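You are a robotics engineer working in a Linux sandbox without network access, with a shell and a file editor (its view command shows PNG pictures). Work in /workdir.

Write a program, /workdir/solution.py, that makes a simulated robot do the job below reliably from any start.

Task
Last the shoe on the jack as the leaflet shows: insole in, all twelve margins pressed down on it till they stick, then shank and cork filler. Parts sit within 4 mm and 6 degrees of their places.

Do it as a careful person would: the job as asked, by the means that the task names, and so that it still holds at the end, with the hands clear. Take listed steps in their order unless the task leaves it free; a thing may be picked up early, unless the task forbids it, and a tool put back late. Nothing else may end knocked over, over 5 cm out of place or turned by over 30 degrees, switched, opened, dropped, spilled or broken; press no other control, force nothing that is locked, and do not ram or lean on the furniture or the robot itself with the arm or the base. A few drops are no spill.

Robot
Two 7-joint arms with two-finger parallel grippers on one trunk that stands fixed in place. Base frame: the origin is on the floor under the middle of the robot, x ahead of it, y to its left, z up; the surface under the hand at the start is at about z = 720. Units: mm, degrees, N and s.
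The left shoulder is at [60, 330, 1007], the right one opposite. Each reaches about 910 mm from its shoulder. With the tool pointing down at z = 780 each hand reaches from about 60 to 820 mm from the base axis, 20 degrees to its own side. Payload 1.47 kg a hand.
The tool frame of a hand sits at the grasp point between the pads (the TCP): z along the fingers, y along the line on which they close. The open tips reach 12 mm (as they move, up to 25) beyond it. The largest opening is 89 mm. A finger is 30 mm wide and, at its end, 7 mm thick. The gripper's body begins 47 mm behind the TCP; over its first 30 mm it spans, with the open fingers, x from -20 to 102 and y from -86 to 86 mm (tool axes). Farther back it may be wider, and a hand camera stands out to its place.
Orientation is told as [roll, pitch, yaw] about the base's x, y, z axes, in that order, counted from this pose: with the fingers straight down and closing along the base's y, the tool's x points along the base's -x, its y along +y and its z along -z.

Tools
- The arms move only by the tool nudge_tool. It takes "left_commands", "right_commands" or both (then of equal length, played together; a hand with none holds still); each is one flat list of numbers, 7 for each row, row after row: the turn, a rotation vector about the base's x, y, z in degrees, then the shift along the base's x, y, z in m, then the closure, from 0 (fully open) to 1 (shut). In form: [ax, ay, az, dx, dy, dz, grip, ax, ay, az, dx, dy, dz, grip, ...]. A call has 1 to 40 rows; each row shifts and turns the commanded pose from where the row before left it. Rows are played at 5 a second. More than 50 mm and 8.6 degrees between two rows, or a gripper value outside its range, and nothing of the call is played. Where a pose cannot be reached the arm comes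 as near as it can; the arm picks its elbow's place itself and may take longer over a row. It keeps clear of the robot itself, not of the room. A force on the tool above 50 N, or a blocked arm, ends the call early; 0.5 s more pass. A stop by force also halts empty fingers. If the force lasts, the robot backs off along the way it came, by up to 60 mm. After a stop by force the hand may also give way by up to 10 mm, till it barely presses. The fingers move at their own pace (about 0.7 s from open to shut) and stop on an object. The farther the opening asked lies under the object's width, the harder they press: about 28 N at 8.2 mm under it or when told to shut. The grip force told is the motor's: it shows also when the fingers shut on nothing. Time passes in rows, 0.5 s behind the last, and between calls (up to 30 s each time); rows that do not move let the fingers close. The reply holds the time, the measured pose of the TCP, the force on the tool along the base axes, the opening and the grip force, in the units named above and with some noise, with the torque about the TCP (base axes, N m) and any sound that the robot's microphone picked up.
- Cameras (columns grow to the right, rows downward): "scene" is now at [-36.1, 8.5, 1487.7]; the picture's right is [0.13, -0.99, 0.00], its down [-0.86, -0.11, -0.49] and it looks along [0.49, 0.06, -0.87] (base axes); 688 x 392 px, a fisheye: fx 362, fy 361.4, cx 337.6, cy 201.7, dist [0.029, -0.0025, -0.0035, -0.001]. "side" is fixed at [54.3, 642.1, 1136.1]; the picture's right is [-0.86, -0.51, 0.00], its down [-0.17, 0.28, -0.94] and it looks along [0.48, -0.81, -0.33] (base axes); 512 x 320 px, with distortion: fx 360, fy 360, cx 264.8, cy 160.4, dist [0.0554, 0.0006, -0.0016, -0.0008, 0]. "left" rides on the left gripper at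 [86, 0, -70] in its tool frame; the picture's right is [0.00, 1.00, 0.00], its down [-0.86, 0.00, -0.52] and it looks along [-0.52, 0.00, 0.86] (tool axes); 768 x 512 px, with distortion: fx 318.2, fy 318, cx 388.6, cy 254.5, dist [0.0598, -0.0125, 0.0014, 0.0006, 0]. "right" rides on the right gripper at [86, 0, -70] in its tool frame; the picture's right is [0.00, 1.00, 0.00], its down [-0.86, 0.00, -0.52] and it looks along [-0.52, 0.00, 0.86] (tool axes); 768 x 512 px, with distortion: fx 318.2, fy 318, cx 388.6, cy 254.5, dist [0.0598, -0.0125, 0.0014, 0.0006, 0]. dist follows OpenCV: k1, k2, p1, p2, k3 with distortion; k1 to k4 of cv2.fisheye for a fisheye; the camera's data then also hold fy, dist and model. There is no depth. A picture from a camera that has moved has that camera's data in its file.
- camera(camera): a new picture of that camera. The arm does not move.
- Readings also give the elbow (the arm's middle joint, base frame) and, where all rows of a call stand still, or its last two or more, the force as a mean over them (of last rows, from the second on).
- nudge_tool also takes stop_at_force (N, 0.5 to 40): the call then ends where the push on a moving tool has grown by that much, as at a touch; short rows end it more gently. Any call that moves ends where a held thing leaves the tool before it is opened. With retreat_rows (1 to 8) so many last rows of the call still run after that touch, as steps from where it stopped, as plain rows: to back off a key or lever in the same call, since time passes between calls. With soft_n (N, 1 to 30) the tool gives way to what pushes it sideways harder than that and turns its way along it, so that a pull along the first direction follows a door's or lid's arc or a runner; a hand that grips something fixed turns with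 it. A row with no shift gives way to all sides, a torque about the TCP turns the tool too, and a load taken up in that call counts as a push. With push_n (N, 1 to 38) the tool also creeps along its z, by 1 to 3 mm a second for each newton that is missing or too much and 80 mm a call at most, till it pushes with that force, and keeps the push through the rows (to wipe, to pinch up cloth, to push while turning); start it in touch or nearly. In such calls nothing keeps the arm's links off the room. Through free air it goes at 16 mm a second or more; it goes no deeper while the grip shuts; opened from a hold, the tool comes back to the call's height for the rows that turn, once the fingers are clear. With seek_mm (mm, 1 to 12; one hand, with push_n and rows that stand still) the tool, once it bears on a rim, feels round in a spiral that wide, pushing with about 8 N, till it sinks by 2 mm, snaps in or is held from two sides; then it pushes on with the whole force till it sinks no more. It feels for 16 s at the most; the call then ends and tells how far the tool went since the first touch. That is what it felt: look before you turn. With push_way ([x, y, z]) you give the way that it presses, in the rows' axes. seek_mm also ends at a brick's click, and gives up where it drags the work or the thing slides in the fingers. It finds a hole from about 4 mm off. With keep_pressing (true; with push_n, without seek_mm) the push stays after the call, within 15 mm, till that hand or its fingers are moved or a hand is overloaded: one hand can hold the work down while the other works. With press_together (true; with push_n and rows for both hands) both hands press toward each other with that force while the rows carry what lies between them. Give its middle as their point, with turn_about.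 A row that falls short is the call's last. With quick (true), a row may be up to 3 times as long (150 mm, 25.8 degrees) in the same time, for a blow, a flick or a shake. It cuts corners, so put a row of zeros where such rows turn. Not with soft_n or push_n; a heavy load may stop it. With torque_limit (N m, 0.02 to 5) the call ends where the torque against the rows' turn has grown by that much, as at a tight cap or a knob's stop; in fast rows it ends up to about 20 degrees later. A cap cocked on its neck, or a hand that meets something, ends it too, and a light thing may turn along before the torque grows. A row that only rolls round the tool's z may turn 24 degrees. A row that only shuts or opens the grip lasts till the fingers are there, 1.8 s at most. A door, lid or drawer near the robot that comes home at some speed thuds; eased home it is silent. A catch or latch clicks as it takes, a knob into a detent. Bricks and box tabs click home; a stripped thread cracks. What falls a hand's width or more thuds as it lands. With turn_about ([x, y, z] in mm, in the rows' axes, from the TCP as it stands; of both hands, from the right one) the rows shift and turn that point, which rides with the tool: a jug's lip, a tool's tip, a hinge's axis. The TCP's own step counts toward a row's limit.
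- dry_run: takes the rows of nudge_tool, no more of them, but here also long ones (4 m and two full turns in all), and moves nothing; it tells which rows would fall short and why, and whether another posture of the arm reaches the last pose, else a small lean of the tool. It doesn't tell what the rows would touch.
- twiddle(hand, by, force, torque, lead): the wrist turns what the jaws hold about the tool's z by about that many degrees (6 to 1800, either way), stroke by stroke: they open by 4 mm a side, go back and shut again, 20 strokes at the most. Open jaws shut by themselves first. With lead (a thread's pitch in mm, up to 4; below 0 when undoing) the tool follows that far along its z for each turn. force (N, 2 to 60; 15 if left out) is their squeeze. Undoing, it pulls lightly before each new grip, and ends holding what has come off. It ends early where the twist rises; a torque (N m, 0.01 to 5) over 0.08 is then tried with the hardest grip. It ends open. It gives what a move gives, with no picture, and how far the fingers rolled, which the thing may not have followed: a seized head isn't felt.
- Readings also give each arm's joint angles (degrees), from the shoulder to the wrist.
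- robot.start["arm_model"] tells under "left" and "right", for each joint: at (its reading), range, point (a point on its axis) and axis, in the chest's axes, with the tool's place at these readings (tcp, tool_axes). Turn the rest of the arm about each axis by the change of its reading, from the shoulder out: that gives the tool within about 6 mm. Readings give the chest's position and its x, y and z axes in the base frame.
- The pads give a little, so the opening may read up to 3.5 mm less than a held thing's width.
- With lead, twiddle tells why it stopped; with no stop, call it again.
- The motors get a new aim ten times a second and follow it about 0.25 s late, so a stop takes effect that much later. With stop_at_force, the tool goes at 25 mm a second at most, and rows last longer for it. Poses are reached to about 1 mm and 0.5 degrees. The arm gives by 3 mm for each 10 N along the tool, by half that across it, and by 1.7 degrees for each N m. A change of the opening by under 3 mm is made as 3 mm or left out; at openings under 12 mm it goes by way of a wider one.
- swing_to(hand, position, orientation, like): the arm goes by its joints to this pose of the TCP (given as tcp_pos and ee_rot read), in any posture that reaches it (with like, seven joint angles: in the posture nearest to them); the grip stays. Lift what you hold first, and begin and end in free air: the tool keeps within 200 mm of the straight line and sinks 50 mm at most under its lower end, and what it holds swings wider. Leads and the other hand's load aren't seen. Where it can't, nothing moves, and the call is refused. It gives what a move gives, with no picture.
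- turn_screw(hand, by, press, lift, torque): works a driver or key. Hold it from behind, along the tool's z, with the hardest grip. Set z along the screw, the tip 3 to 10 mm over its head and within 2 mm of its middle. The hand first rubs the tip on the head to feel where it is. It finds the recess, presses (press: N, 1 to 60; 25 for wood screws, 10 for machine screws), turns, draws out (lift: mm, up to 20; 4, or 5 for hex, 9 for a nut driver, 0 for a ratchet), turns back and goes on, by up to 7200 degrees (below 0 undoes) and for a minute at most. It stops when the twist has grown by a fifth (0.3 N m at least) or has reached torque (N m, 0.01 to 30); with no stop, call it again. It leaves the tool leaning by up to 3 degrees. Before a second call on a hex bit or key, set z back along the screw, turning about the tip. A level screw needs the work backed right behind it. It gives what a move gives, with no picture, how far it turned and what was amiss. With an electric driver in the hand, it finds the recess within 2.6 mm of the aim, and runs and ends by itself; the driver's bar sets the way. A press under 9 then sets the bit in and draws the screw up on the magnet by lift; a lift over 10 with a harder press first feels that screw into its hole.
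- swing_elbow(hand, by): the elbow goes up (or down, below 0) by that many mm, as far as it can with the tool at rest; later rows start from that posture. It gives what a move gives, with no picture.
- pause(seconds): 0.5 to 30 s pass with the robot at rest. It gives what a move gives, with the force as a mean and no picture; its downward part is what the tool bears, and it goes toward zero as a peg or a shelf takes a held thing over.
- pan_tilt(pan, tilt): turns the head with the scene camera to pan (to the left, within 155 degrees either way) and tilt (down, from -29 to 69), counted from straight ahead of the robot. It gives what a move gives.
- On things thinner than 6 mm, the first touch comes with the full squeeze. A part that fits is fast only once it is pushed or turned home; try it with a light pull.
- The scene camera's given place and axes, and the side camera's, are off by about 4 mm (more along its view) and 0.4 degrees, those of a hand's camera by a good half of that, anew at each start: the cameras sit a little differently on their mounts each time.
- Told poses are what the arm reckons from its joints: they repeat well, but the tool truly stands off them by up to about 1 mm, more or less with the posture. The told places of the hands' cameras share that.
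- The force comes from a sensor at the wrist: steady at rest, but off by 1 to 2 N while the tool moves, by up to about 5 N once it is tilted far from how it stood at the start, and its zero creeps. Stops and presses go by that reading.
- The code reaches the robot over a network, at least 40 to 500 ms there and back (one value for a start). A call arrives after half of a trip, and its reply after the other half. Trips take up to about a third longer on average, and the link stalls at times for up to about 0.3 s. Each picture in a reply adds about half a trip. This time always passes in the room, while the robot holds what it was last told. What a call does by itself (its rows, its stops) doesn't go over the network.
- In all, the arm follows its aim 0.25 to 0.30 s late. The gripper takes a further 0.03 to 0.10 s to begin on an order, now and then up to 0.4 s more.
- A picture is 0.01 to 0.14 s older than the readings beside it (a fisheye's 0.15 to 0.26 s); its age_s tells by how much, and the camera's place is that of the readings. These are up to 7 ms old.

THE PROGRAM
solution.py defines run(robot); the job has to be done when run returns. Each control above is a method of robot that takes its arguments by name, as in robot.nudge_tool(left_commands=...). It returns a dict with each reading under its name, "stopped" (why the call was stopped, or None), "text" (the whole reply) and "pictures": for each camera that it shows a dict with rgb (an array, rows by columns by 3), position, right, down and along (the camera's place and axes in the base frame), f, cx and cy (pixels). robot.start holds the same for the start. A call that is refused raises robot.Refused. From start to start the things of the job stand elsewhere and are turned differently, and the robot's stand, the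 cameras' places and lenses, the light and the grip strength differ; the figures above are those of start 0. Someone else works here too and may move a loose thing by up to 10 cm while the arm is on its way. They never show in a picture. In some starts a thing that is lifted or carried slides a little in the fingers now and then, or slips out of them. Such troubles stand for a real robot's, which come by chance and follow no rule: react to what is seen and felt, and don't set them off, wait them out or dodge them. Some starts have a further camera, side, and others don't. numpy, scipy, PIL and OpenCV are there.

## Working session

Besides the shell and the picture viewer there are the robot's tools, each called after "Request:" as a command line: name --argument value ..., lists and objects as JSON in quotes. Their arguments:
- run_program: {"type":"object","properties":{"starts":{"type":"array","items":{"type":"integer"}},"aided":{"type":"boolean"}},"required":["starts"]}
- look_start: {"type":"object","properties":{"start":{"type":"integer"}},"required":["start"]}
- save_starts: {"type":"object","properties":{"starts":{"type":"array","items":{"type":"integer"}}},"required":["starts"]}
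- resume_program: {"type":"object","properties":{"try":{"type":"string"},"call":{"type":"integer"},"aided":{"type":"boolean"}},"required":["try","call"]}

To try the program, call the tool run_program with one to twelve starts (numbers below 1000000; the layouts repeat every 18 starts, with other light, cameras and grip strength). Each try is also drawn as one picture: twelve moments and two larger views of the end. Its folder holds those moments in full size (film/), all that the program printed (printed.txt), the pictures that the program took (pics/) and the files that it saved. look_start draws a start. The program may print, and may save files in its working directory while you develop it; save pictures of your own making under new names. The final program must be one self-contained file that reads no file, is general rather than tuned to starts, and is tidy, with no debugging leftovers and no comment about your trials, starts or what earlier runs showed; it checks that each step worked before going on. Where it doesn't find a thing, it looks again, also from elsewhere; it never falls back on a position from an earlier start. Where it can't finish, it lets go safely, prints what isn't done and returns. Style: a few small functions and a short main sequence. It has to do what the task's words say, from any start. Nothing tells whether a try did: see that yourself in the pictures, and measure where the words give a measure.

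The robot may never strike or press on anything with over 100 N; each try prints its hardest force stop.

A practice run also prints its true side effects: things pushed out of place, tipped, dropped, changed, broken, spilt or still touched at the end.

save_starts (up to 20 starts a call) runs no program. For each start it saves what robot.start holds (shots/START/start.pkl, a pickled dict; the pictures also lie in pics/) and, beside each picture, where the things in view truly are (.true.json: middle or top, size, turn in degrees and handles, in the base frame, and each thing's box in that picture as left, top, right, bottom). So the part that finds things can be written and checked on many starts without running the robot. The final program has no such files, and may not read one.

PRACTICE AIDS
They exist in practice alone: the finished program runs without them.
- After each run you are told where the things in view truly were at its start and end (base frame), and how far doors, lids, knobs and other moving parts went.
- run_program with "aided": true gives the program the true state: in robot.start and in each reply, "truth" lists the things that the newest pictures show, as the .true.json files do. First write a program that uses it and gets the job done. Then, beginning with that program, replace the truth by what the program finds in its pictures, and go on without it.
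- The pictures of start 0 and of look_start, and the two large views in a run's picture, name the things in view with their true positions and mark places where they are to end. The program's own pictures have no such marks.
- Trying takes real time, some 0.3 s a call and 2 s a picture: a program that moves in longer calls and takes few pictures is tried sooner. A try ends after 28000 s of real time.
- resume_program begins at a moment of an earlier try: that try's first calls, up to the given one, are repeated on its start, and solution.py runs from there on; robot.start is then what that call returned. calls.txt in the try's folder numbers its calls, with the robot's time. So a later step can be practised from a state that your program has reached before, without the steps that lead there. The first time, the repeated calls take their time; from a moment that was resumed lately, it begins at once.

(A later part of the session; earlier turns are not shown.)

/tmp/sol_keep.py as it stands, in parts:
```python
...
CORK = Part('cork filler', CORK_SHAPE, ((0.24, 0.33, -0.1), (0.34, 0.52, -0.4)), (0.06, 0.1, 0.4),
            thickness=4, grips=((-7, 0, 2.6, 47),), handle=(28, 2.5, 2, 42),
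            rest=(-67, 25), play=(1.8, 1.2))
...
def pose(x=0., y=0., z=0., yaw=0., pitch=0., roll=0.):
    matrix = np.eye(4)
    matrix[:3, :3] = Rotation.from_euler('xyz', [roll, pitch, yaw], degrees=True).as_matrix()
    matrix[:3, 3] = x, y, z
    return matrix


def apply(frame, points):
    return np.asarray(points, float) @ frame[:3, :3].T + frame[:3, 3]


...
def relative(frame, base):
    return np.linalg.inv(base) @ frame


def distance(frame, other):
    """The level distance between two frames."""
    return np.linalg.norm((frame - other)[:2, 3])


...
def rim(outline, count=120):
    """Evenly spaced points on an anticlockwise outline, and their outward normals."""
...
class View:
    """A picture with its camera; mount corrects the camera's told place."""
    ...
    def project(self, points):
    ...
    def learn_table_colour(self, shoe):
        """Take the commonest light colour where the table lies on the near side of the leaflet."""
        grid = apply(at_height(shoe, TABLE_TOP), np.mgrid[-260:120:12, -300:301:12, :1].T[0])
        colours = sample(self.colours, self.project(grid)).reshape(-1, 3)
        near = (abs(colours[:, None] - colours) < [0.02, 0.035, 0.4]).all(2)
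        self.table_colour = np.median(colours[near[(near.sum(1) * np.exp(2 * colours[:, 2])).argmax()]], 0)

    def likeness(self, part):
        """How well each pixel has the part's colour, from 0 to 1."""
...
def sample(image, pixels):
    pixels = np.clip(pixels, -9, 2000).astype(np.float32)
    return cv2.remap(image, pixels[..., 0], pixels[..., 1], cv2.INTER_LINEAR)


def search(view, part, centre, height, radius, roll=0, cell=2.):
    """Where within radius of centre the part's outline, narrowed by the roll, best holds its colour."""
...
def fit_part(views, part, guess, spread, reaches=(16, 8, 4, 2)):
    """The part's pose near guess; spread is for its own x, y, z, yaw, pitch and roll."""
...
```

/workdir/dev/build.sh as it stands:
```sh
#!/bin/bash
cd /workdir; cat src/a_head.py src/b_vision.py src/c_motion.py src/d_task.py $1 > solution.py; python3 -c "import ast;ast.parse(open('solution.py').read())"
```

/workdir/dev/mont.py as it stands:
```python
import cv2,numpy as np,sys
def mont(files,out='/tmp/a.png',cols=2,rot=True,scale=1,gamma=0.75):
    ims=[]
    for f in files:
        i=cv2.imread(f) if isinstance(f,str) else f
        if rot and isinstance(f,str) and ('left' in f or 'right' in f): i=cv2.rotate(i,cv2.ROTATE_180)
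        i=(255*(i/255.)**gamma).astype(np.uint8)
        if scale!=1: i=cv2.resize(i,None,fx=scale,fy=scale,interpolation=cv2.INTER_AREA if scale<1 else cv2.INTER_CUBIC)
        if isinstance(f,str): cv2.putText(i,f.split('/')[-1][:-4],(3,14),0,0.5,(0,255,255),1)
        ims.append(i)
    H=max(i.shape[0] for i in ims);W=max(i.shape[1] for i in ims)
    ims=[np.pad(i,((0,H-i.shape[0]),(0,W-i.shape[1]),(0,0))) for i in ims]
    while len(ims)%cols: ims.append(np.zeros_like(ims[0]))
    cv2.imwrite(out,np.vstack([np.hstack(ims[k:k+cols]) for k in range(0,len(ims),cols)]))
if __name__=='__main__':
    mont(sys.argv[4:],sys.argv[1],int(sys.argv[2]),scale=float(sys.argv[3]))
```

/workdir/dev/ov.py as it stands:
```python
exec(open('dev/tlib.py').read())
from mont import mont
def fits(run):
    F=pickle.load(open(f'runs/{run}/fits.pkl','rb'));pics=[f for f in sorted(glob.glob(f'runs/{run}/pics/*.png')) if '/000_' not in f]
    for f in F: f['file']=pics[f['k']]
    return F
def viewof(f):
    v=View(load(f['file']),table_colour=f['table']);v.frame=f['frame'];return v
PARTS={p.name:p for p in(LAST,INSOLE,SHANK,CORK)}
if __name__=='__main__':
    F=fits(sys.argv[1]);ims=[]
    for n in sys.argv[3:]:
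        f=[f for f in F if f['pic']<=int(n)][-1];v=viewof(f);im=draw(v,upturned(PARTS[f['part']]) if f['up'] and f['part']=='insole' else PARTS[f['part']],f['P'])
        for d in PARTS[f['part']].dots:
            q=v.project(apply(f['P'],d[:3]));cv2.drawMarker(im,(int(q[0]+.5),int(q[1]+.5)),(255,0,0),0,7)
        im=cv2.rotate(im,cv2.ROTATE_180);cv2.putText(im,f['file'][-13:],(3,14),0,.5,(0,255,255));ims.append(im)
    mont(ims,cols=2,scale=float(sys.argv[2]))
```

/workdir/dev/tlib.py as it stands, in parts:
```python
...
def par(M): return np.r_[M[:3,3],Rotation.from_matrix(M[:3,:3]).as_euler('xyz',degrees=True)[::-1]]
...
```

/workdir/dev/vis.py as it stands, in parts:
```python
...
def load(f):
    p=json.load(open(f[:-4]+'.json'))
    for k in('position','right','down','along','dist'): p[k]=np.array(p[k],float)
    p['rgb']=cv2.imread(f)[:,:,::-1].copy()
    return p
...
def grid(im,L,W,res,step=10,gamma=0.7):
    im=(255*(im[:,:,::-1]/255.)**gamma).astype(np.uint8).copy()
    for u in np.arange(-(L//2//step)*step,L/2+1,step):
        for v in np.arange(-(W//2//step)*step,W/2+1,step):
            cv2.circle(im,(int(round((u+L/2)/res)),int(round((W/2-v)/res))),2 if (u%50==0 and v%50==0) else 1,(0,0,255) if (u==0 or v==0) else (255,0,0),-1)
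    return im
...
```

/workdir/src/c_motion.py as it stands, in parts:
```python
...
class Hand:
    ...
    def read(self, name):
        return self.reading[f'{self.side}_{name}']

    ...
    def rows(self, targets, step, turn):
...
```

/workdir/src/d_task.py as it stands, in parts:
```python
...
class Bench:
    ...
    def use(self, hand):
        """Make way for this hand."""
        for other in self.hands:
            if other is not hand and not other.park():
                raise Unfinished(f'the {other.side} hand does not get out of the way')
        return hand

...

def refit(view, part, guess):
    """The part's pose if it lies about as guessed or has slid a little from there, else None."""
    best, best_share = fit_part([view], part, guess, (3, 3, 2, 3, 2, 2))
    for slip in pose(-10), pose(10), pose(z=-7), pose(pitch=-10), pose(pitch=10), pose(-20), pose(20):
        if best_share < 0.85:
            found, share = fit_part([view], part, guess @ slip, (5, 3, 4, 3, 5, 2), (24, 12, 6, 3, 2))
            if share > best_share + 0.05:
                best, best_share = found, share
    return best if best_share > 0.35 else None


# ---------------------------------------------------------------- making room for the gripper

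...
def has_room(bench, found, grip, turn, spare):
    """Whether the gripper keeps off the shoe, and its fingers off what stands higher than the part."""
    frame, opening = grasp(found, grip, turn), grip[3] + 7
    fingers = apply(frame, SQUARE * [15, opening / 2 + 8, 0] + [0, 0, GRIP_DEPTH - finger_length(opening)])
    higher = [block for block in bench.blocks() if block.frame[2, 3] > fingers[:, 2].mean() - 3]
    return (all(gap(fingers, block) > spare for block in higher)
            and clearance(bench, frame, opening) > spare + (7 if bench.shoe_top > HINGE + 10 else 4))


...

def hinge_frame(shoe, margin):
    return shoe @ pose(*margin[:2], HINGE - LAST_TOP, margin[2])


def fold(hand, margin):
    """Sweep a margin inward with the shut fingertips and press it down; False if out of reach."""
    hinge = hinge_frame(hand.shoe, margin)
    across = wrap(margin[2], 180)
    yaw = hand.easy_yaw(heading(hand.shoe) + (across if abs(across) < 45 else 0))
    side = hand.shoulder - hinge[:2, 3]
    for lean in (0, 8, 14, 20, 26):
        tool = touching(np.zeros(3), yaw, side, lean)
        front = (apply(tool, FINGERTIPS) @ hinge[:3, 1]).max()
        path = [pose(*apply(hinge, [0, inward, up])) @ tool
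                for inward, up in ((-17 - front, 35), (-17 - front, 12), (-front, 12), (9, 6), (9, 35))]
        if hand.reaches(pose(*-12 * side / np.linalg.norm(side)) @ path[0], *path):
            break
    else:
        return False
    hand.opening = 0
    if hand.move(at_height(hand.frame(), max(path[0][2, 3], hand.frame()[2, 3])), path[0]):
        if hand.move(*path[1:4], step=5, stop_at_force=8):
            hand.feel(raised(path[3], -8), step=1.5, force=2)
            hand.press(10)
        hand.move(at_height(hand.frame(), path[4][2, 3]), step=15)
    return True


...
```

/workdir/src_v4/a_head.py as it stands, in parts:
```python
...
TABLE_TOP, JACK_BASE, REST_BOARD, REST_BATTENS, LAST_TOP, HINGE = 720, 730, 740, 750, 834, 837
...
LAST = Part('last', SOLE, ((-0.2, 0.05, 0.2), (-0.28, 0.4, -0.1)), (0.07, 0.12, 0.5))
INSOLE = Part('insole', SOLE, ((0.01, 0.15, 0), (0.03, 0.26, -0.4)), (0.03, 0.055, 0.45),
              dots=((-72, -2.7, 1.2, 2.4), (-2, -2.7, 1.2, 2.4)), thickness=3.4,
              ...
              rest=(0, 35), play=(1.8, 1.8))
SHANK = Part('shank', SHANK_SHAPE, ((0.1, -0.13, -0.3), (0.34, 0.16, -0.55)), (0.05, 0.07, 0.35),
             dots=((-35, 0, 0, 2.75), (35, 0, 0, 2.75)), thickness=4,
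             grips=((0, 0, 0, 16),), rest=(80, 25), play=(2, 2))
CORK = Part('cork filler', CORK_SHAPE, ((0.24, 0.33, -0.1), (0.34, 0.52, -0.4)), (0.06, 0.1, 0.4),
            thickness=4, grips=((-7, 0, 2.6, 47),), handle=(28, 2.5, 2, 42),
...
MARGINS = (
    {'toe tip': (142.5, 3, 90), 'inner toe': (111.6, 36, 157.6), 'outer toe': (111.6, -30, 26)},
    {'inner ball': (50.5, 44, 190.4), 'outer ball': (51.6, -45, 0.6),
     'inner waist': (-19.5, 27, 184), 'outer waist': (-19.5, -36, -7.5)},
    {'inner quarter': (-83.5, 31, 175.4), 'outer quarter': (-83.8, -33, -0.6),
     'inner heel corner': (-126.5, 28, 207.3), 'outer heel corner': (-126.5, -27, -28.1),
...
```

View /tmp/a.png

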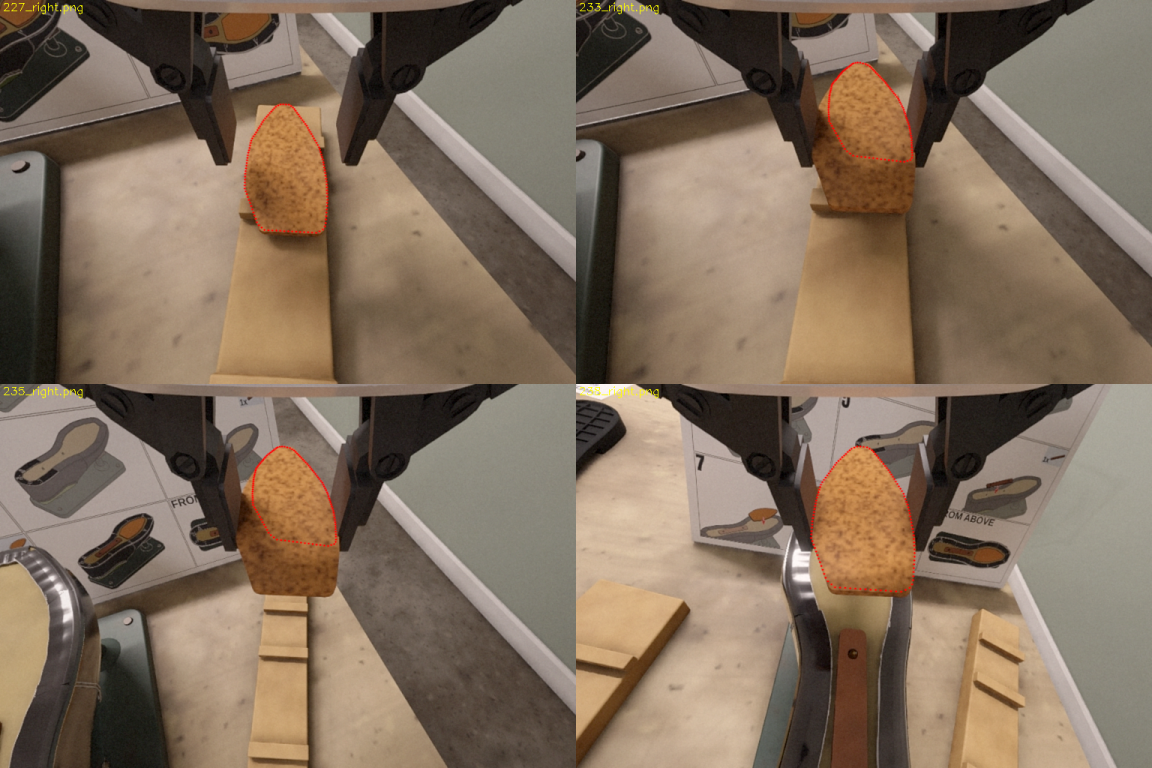

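```bash
cd /workdir; cat dev/t_refit.py; cat dev/tlib.py; cat > /tmp/c.py <<'E'
import sys;sys.argv=['x'];__name__='m'
exec(open('dev/ov.py').read())
F=fits('040_start30014');f=[f for f in F if f['pic']==196][0];v=viewof(f)
print(f['table'])
for x in (-44,-35,-20,0,20,35):
    print(x,[np.round(np.median(sample(v.colours,v.project(apply(f['P'],np.mgrid[x-2:x+2.1,y-2:y+2.1,:1].T[0]))).reshape(-1,3),0)-f['table'],2) for y in(-12,0,8)])
L=v.likeness(CORK);im=np.hstack([v.rgb,np.dstack([L*255]*3)]).astype(np.uint8)[::-1,::-1]
from PIL import Image;Image.fromarray(im).resize((1152,384)).save('/tmp/a.png')
E
python3 /tmp/c.py
```

```text
import sys;A=sys.argv;sys.argv=['x']
exec(open('dev/ov.py').read().split("if __name__")[0])
from collections import defaultdict
from multiprocessing import Pool
cv2.setNumThreads(1)
C=[]
for d in sorted(glob.glob('runs/02[7-8]*')+glob.glob('runs/030*')):
    try: F=fits(d[5:])
    except Exception as e: continue
    for f in F:
        if f['part']=='last' or f['rivets'] or f['up'] or len(f.get('frames',[1]))>1 or f['args'][0]!=(3,3,2,3,2,2): continue
        if d.endswith('030_start17') and f['pic'] in(182,187): continue
        dz=f['frame'][2,3]-f['P'][2,3]
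        f['ctx']='inhand' if dz<92 else 'hover' if f['P'][2,3]<800 else 'inspect';C.append(f)
def old(v,part,g):
    return fit_part([v],part,g,(3,3,2,3,2,2))
def new(v,part,guess):
    best=(None,0)
    for i,change in enumerate((pose(),pose(x=-10),pose(x=10),pose(z=-7),pose(pitch=-10),pose(pitch=10),pose(x=-20),pose(x=20))):
        r=fit_part([v],part,guess@change,(3,3,2,3,2,2))
        if r[1]>best[1]+0.05: best=r
        if best[1]>0.85: break
    return best
def new2(v,part,guess):
    best=(None,0)
    for i,change in enumerate((pose(),pose(x=-10),pose(x=10),pose(z=-7),pose(pitch=-10),pose(pitch=10),pose(x=-20),pose(x=20))):
        r=fit_part([v],part,guess@change,(3,3,2,3,2,2) if i==0 else (5,3,4,3,5,2),(16,8,4,2) if i==0 else (24,12,6,3,2))
        if r[1]>best[1]+0.05: best=r
        if best[1]>0.85: break
    return best
def job(i):
    f=C[i];v=viewof(f);part=PARTS[f['part']];rng=np.random.default_rng(i);out=[]
    for kind in('none','x','z','pitch') if f['ctx']=='inhand' else('none','x'):
        s=rng.choice([-1,1]);u=rng.uniform()
        g={'none':f['guess'],'x':f['P']@pose(x=s*(4+14*u)),'z':f['P']@pose(z=2+7*u),'pitch':f['P']@pose(pitch=s*(4+14*u))}[kind]
        r=[]
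        for fn in(old,new,new2):
            t=time.time();P,sh=fn(v,part,g);e=par(relative(P,f['P'])) if sh>.35 else np.full(6,99.)
            r.append([np.hypot(*e[:2]),abs(e[2]),abs(e[4]),time.time()-t])
        out.append(((f['part'],f['ctx'],kind),r))
    return out
D=defaultdict(list)
with Pool() as p:
    for o in p.map(job,range(len(C))):
        for k,r in o: D[k].append(r)
for k,v in sorted(D.items()):
    v=np.array(v);print(*k,len(v),' | '.join('bad %2d xy %.1f z %.1f p %.1f t %.1f'%((v[:,j,0]>2).sum(),*np.percentile(v[:,j],80,axis=0)) for j in range(v.shape[1])))
import os,sys,time,pickle,glob,json;sys.path.insert(0,'dev');sys.path.insert(0,'.')
from vis import load;from tab import truth,shoe
exec(open('src/a_head.py').read()+open('src/b_vision.py').read())
np.set_printoptions(precision=2,suppress=True,linewidth=170)
NAME={'insole':'riveted insole board','shank':'wooden shank','cork filler':'cork filler'}
def par(M): return np.r_[M[:3,3],Rotation.from_matrix(M[:3,:3]).as_euler('xyz',degrees=True)[::-1]]
def handpose(r,h): return pose(*r[h+'_tcp_pos'],*r[h+'_ee_rot'][::-1])
def draw(v,part,P,im=None):
    im=np.ascontiguousarray(v.picture['rgb'][:,:,::-1]) if im is None else im
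    for q in v.project(apply(P,rim(part.outline)[0])): cv2.circle(im,(int(q[0]*16),int(q[1]*16)),12,(0,0,255),-1,cv2.LINE_AA,4)
    return im
[0.18 0.22 5.03]
-44 [array([ 0.4 ,  0.55, -1.02], dtype=float32), array([ 0.38,  0.47, -1.02], dtype=float32), array([ 0.37,  0.43, -1.03], dtype=float32)]
-35 [array([ 0.42,  0.55, -1.09], dtype=float32), array([ 0.4 ,  0.49, -1.05], dtype=float32), array([ 0.38,  0.42, -1.06], dtype=float32)]
-20 [array([ 0.32,  0.43, -0.63], dtype=float32), array([ 0.35,  0.51, -0.69], dtype=float32), array([ 0.36,  0.47, -0.86], dtype=float32)]
0 [array([ 0.28,  0.39, -0.41], dtype=float32), array([ 0.3 ,  0.43, -0.46], dtype=float32), array([ 0.3 ,  0.46, -0.44], dtype=float32)]
20 [array([ 0.27,  0.43, -0.31], dtype=float32), array([ 0.28,  0.48, -0.31], dtype=float32), array([ 0.3 ,  0.5 , -0.42], dtype=float32)]
35 [array([ 0.08,  0.16, -0.83], dtype=float32), array([ 0.27,  0.43, -0.32], dtype=float32), array([ 0.29,  0.48, -0.38], dtype=float32)]
```

View /tmp/a.png

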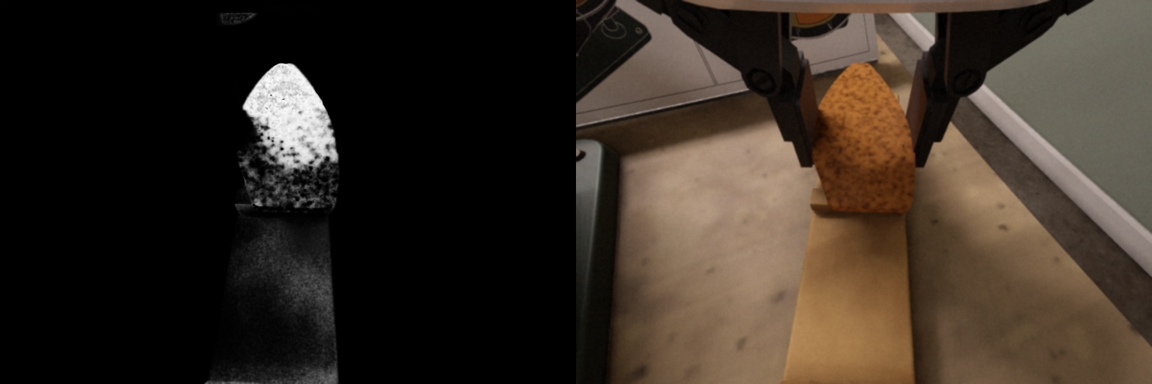

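```bash
cd /workdir && cat > dev/t_col.py <<'E'
import sys;sys.argv=['x']
exec(open('dev/ov.py').read().split("if __name__")[0])
from collections import defaultdict
from multiprocessing import Pool
cv2.setNumThreads(1)
def job(d):
    out=[];F=fits(d[5:]);seen=set()
    for f in F:
        if f['part']=='last' or f['rivets'] or f['up'] or len(f['frames'])>1 or f['args'][0]!=(3,3,2,3,2,2) or f['share']<.6: continue
        if d.endswith('30014') and f['pic'] in(198,201): continue
        v=viewof(f);part=PARTS[f['part']];pts,nr=rim(part.outline,40)
        dz=f['frame'][2,3]-f['P'][2,3];ctx='inhand' if dz<92 else 'hover' if f['P'][2,3]<800 else 'inspect'
        c=cv2.blur(v.colours,(3,3))
        ins,outs=(sample(c,v.project(apply(f['P'],pts+k*nr))[None])[0]-f['table'] for k in(-3,4))
        out.append((f['part'],ctx,d[5:],f['pic'],f['share'],ins,outs))
    return out
with Pool() as p: R=sum(p.map(job,sorted(glob.glob('runs/03[3-69]_*')+glob.glob('runs/04*'))),[])
pickle.dump(R,open('/tmp/col.pkl','wb'))
import matplotlib;matplotlib.use('Agg');import matplotlib.pyplot as plt
fig,A=plt.subplots(3,3,figsize=(13,10))
for row,n in zip(A,('insole','shank','cork filler')):
    I,O=(np.vstack([r[k] for r in R if r[0]==n]) for k in(5,6));part=PARTS[n]
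    for a,(i,j) in zip(row,((0,1),(2,0),(2,1))):
        a.plot(O[:,i],O[:,j],',',color='gray');a.plot(I[:,i],I[:,j],',',color='red');c=np.array(part.colours);a.plot(c[:,i],c[:,j],'b-o');a.set_title(f'{n} {i} {j}');a.grid()
        L=[(-.2,.6),(-.35,.8),(-2,.6)];a.set_xlim(L[i]);a.set_ylim(L[j])
plt.tight_layout();plt.savefig('/tmp/a.png',dpi=90)
E
python3 -c "import matplotlib" && time python3 dev/t_col.py
```

```text
Traceback (most recent call last):
  File "<string>", line 1, in <module>
    import matplotlib
ModuleNotFoundError: No module named 'matplotlib'
```

View /tmp/a.png

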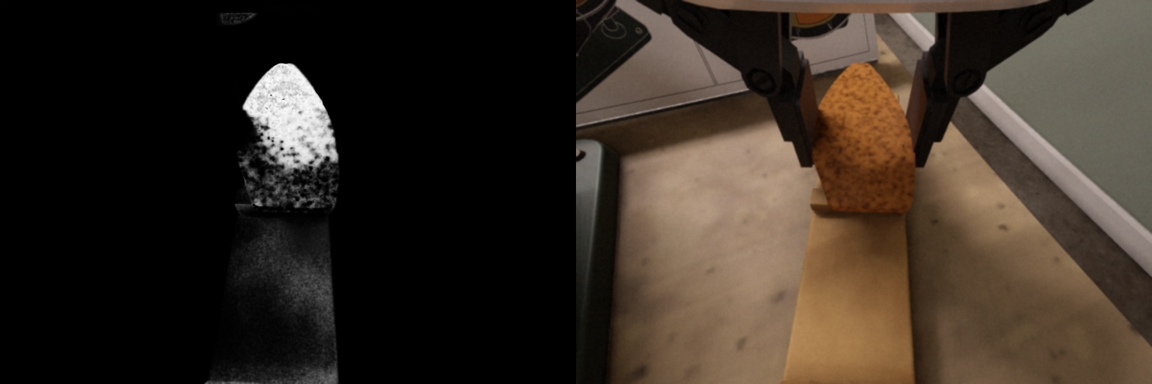

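```bash
cd /workdir && python3 - <<'E'
s=open('dev/t_col.py').read().split('import matplotlib;')[0]
s+='''
L=[(-.2,.6),(-.35,.8),(-2,.6)];rows=[]
for n in('insole','shank','cork filler'):
    I,O=(np.vstack([r[k] for r in R if r[0]==n]) for k in(5,6));row=[]
    for i,j in((0,1),(2,0),(2,1)):
        h=lambda X:np.clip(np.log1p(np.histogram2d(X[:,j],X[:,i],(100,130),(L[j],L[i]))[0])*75,0,255)
        im=cv2.resize(np.dstack([h(O),h(O)*.7,h(I)]).astype(np.uint8)[::-1],None,fx=3,fy=3,interpolation=0)
        px=lambda c:(int((c[i]-L[i][0])/np.ptp(L[i])*390),int(300-(c[j]-L[j][0])/np.ptp(L[j])*300))
        cv2.line(im,*map(px,PARTS[n].colours),(0,255,0),2)
        for t in np.arange(-2,1,.5 if i==2 else .1): c=[t]*3;cv2.putText(im,'%.1f'%t,(px(c)[0]-10,295),0,.35,(255,255,255))
        for t in np.arange(-2,1,.1): c=[t]*3;cv2.putText(im,'%.1f'%t,(0,px(c)[1]+4),0,.35,(255,255,255))
        cv2.putText(im,f'{n} x{i} y{j}',(60,14),0,.5,(0,255,255));row.append(im)
    rows.append(np.hstack(row))
cv2.imwrite('/tmp/a.png',np.vstack(rows))
'''
open('dev/t_col.py','w').write(s)
E
time python3 dev/t_col.py
```

```text
real	0m14.692s
user	0m23.746s
sys	0m2.958s
```

View /tmp/a.png

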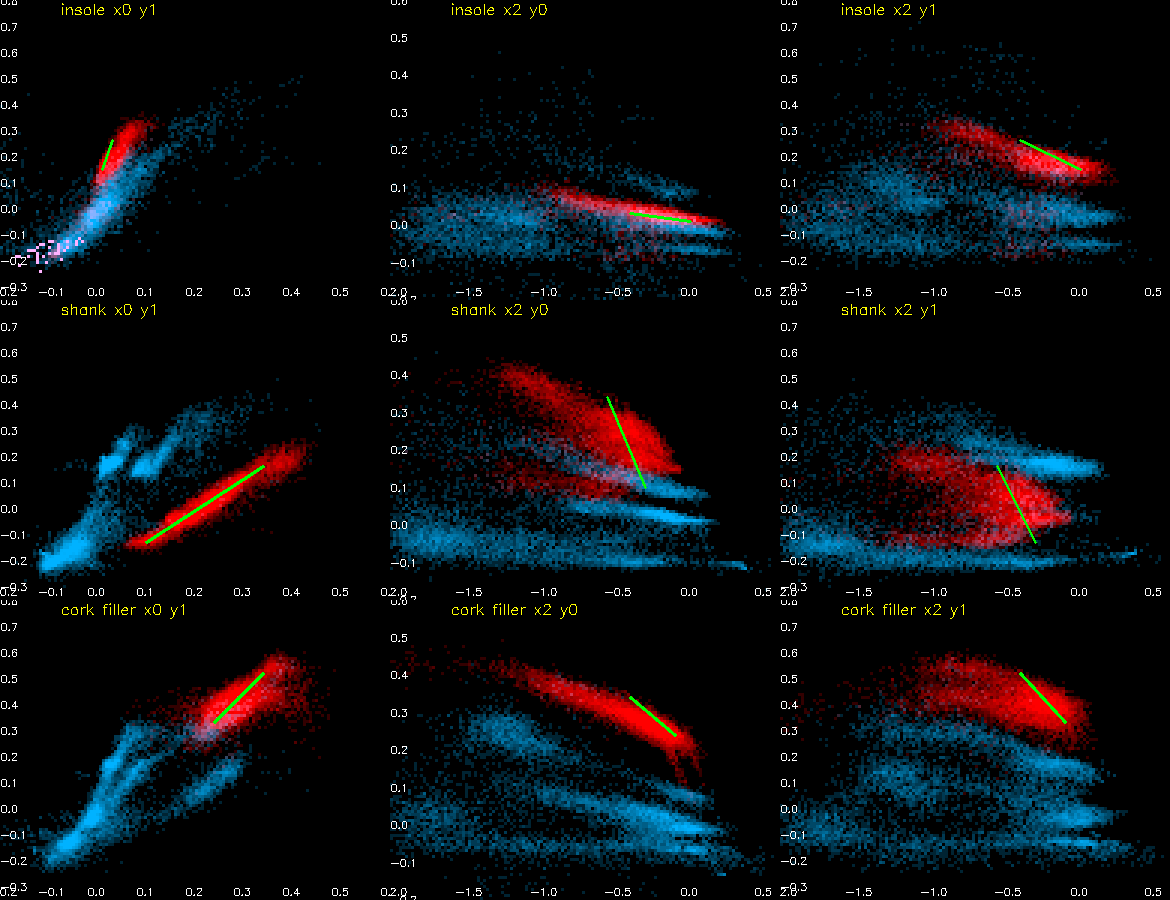

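```bash
cd /workdir && nproc && cat > dev/t_refit2.py <<'E'
import sys;A=sys.argv;sys.argv=['x']
exec(open('dev/ov.py').read().split("if __name__")[0])
src=open('src/d_task.py').read();exec(src[src.index('def refit'):src.index('# ---------------------------------------------------------------- making room')])
from collections import defaultdict
from multiprocessing import Pool
cv2.setNumThreads(1)
NEW={'insole':dict(colours=((0.005,0.14,0.05),(0.07,0.29,-0.8)),spread=(0.025,0.05,0.35)),
     'shank':dict(colours=((0.1,-0.13,-0.5),(0.38,0.19,-0.85)),spread=(0.04,0.06,0.45)),
     'cork filler':dict(colours=((0.24,0.35,-0.08),(0.39,0.5,-1.05)),spread=(0.05,0.1,0.35))}
C=[]
for d in sorted(glob.glob('runs/03[3-69]_*')+glob.glob('runs/04*')):
    for f in fits(d[5:]):
        if f['part']=='last' or f['rivets'] or f['up'] or len(f['frames'])>1 or f['args'][0]!=(3,3,2,3,2,2) or f['share']<.5: continue
        if d.endswith('30014') and f['pic'] in(198,201): continue
        dz=f['frame'][2,3]-f['P'][2,3];f['run']=d[5:]
        f['ctx']='inhand' if dz<105 else 'hover' if f['P'][2,3]<800 else 'inspect';C.append(f)
def job(i):
    f=C[i];rng=np.random.default_rng(i);out=[];V=[viewof(f),viewof(f)];p0=PARTS[f['part']];P=[p0,p0._replace(**NEW[p0.name])]
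    for kind in('none','x') if f['ctx']=='inhand' else('none',):
        s=rng.choice([-1,1]);u=rng.uniform()
        g={'none':f['guess'],'x':f['P']@pose(x=s*(4+12*u),z=3*rng.uniform())}[kind];r=[]
        for v,part in zip(V,P):
            t=time.time();Q=refit(v,part,g);t=time.time()-t;e=par(relative(Q,f['P'])) if Q is not None else np.full(6,99.)
            sh=fit_part([v],part,f['P'],(3,3,2,3,2,2),(2,))[1] if kind=='none' else 0
            r.append([*e,sh,t])
        out.append(((f['part'],f['ctx'],kind),r,f['run'],f['pic']))
    return out
D=defaultdict(list);ALL=[]
with Pool() as p:
    for o in p.map(job,range(len(C)),chunksize=4):
        for k,r,*w in o: D[k].append(r);ALL.append((k,r,*w))
pickle.dump(ALL,open('/tmp/r2.pkl','wb'))
for k,v in sorted(D.items()):
    v=np.array(v);print(*k,len(v),' | '.join('bad %2d/%d med %s share %.2f %.2f t %.1f'%((np.hypot(*v[:,j,:2].T)>2).sum(),(np.hypot(*v[:,j,:2].T)>4).sum(),np.round(np.median(v[:,j,:3],0),1),*np.percentile(v[:,j,6],[3,50]),v[:,j,7].mean()) for j in range(2)))
E
time timeout 570 python3 dev/t_refit2.py
```

```text
2
real	9m30.013s
user	0m1.035s
sys	0m0.098s
```

```bash
cd /workdir && pkill -f t_refit2; (time python3 dev/t_refit2.py) > /tmp/r2.txt 2>&1; cat /tmp/r2.txt
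```

```text
Still running in the background as job /tmp/bash_jobs.1000/c5a67c8cf1b5 (pid 8384).
```

```bash
cat /tmp/r2.txt
```

```text
cork filler hover none 39 bad  0/0 med [0. 0. 0.] share 0.94 0.97 t 0.1 | bad  0/0 med [-0. -0.  0.] share 0.94 0.97 t 0.1
cork filler inhand none 129 bad  1/1 med [0. 0. 0.] share 0.68 0.85 t 0.8 | bad  0/0 med [-0.  -0.  -0.1] share 0.83 0.90 t 0.2
cork filler inhand x 129 bad  5/4 med [-0. -0.  0.] share 0.00 0.00 t 0.8 | bad  3/0 med [ 0.  -0.  -0.1] share 0.00 0.00 t 0.2
cork filler inspect none 49 bad  0/0 med [0. 0. 0.] share 0.96 0.98 t 0.1 | bad  0/0 med [0. 0. 0.] share 0.93 0.98 t 0.1
insole hover none 40 bad  0/0 med [0. 0. 0.] share 0.88 0.93 t 0.2 | bad  0/0 med [-0. -0.  0.] share 0.88 0.93 t 0.2
insole inhand none 131 bad  0/0 med [0. 0. 0.] share 0.66 0.76 t 1.2 | bad  1/0 med [ 0.1 -0.  -0. ] share 0.71 0.85 t 0.9
insole inhand x 131 bad  0/0 med [ 0. -0.  0.] share 0.00 0.00 t 1.2 | bad  0/0 med [ 0.1 -0.  -0. ] share 0.00 0.00 t 0.9
insole inspect none 40 bad  0/0 med [0. 0. 0.] share 0.68 0.81 t 1.4 | bad  0/0 med [ 0.  -0.  -0.1] share 0.68 0.81 t 1.4
shank hover none 40 bad  0/0 med [0. 0. 0.] share 0.92 0.95 t 0.2 | bad  0/0 med [0. 0. 0.] share 0.94 0.96 t 0.2
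shank inhand none 133 bad  0/0 med [0. 0. 0.] share 0.52 0.73 t 1.4 | bad  0/0 med [-0.4 -0.   0.2] share 0.74 0.83 t 1.2
shank inhand x 133 bad  2/0 med [-0. -0.  0.] share 0.00 0.00 t 1.4 | bad  0/0 med [-0.4 -0.   0.2] share 0.00 0.00 t 1.2
shank inspect none 68 bad  0/0 med [0. 0. 0.] share 0.85 0.93 t 0.3 | bad  0/0 med [-0.  0.  0.] share 0.85 0.93 t 0.3

real	14m50.170s
user	28m52.097s
sys	0m27.915s
```

```bash
cd /workdir && cp src/a_head.py /tmp/a_old.py && python3 - <<'E'
def edit(p,pairs):
    s=open(p).read()
    for a,b in pairs:
        assert s.count(a)==1,(a,s.count(a));s=s.replace(a,b)
    open(p,'w').write(s)
edit('src/a_head.py',[
("((0.01, 0.15, 0), (0.03, 0.26, -0.4)), (0.03, 0.055, 0.45)","((0.005, 0.14, 0.05), (0.07, 0.29, -0.8)), (0.025, 0.05, 0.35)"),
("((0.1, -0.13, -0.3), (0.34, 0.16, -0.55)), (0.05, 0.07, 0.35)","((0.1, -0.13, -0.5), (0.38, 0.19, -0.85)), (0.04, 0.06, 0.45)"),
("((0.24, 0.33, -0.1), (0.34, 0.52, -0.4)), (0.06, 0.1, 0.4)","((0.24, 0.35, -0.08), (0.39, 0.5, -1.05)), (0.05, 0.1, 0.35)")])
edit('src/d_task.py',[("spare + (7 if bench.shoe_top > HINGE + 10 else 4)","spare + (10 if bench.shoe_top > HINGE + 10 else 4)")])
E
cat > dev/t_col2.py <<'E'
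import sys;sys.argv=['x']
exec(open('dev/ov.py').read().split("if __name__")[0])
src=open('src/d_task.py').read();exec(src[src.index('def hinge_frame'):src.index('def fold')])
from multiprocessing import Pool
cv2.setNumThreads(1)
G={};exec(open('src_v4/a_head.py').read(),G);OLD={p.name:p for p in(G['INSOLE'],G['SHANK'],G['CORK'])}
def both(n): return [PARTS[n]._replace(colours=OLD[n].colours,spread=OLD[n].spread),PARTS[n]]
def job(d):
    F=fits(d[5:]);out=[];pics=[f for f in sorted(glob.glob(d+'/pics/*.png')) if '/000_' not in f]
    S=pickle.load(open(d+'/states.pkl','rb'));st=S[min(S)];sh=st['shoe']
    for n in OLD:
        T=[f for f in F if f['part']==n and len(f['frames'])==2]
        if not T: continue
        T=[f for f in T if f['pic']==T[0]['pic']];b=max(T,key=lambda f:f['share']);k=b['k']
        sc=[p for p in pics[:k] if 'scene' in p][-1];r=[]
        for part in both(n):
            v=View(load(sc));v.learn_table_colour(pose(500,0));s,P=search(v,part,sh[:2,3],750+part.thickness,330)
            V=[View(load(pics[k-1+i]),table_colour=b['table']) for i in(0,1)]
            for w,fr in zip(V,b['frames']): w.frame=fr
            s2,Q=search(V[0],part,b['P'][:2,3],750+part.thickness,200);Q,s3=fit_part(V,part,Q,(6,6,8,4,6,10),(12,6,3,2))
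            r.append([distance(P,b['P']),s,distance(Q,b['P']),s2,s3])
        out.append((n,d[5:],r))
    for f in F:
        if f['rivets']:
            r=[]
            for part in both('insole'):
                Q,s=fit_part([viewof(f)],part._replace(outline=None),f['guess'],*f['args']);r.append([*par(relative(Q,f['P']))[[0,1,3]],s,0])
            out.append(('rivets',d[5:],r));r=[]
            # margin patches: folded (rivet picture) and standing (insole inspection picture)
            g=[x for x in F if x['part']=='insole' and not x['rivets']][-1]
            for part in both('insole'):
                vals=[]
                for x in(f,g):
                    v=viewof(x);L=v.likeness(part);patch=np.array([[(a,i,3) for a in range(-6,7,2)] for i in range(8,13)]);m=[]
                    for grp in MARGINS:
                        for mg in grp.values():
                            px=v.project(apply(hinge_frame(st['hands'][1]['shoe'],mg),patch))
                            if (px>5).all() and (px<[760,505]).all(): m.append(sample(L,px).mean())
                    vals.append(m)
                r.append([max(vals[0]),min(vals[1]),np.median(vals[1]),0,0])
            out.append(('margins',d[5:],r))
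    return out
with Pool() as p: R=sum(p.map(job,sorted(glob.glob('runs/03[349]_*')+glob.glob('runs/04*'))),[])
for n in [*OLD,'rivets','margins']:
    v=np.array([r[2] for r in R if r[0]==n]);print(n,len(v))
    for j in(0,1): print('   min',v[:,j].min(0),'med',np.median(v[:,j],0),'max',v[:,j].max(0),'far',(v[:,j,0]>30).sum())
E
time timeout 570 python3 dev/t_col2.py
```

```text
insole 32
   min [0.97 0.62 0.   0.77 0.92] med [6.63 0.79 0.02 0.85 0.97] max [18.93  0.86  0.09  0.9   1.  ] far 0
   min [1.03 0.59 0.   0.75 0.91] med [6.74 0.76 0.03 0.84 0.97] max [17.33  0.83  0.05  0.89  1.  ] far 0
shank 32
   min [1.45 0.47 0.   0.61 0.94] med [6.94 0.59 0.02 0.74 0.97] max [15.05  0.67  0.09  0.8   1.  ] far 0
   min [1.04 0.29 0.01 0.41 0.87] med [6.94 0.41 0.05 0.62 0.94] max [15.05  0.54  0.16  0.75  0.99] far 0
cork filler 32
   min [0.6  0.7  0.   0.55 0.92] med [6.69 0.79 0.02 0.83 1.  ] max [15.26  0.81  0.12  0.86  1.  ] far 0
   min [0.6  0.65 0.   0.52 0.91] med [6.86 0.73 0.03 0.79 1.  ] max [15.95  0.78  0.09  0.85  1.  ] far 0
rivets 32
   min [-0.   -0.   -0.    0.58  0.  ] med [0.   0.   0.   0.71 0.  ] max [0.   0.   0.   0.88 0.  ] far 0
   min [-0.06 -0.2  -0.29  0.58  0.  ] med [-0.    0.    0.    0.71  0.  ] max [0.06 0.13 0.12 0.83 0.  ] far 0
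margins 32
   min [0.  0.  0.7 0.  0. ] med [0.   0.53 0.87 0.   0.  ] max [0.   0.88 0.99 0.   0.  ] far 0
   min [0.   0.   0.83 0.   0.  ] med [0.   0.65 0.93 0.   0.  ] max [0.   0.84 0.98 0.   0.  ] far 0
real	1m20.283s
user	2m34.107s
sys	0m3.070s
```

```bash
cd /workdir && sed -i 's/((0.1, -0.13, -0.5), (0.38, 0.19, -0.85)), (0.04, 0.06, 0.45)/((0.1, -0.13, -0.4), (0.38, 0.18, -0.75)), (0.05, 0.07, 0.45)/' src/a_head.py && python3 dev/t_col2.py | sed -n 4,6p && sed -e "s/if d.endswith('30014')/if f['part']!='shank' or d.endswith('30014')/; s/P=\[p0,p0._replace(\*\*NEW\[p0.name\])\]/P=[p0]/; s/for j in range(2)/for j in range(1)/" dev/t_refit2.py | sed -e "s/if f\['part'\]!='shank' or d.endswith('30014') and/if f['part']!='shank' or d.endswith('30014') and/" > /tmp/t3.py && time timeout 480 python3 /tmp/t3.py
```

```text
shank 32
   min [1.45 0.47 0.   0.61 0.94] med [6.94 0.59 0.02 0.74 0.97] max [15.05  0.67  0.09  0.8   1.  ] far 0
   min [1.45 0.36 0.01 0.5  0.9 ] med [6.94 0.49 0.03 0.71 0.96] max [15.05  0.6   0.08  0.77  1.  ] far 0
shank hover none 40 bad  0/0 med [ 0.  0. -0.] share 0.94 0.96 t 0.1
shank inhand none 133 bad  0/0 med [-0.4 -0.   0.2] share 0.72 0.80 t 1.2
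shank inhand x 133 bad  1/0 med [-0.4 -0.   0.1] share 0.00 0.00 t 1.2
shank inspect none 68 bad  0/0 med [-0. -0.  0.] share 0.85 0.93 t 0.3
real	3m6.398s
user	5m57.725s
sys	0m4.167s
```

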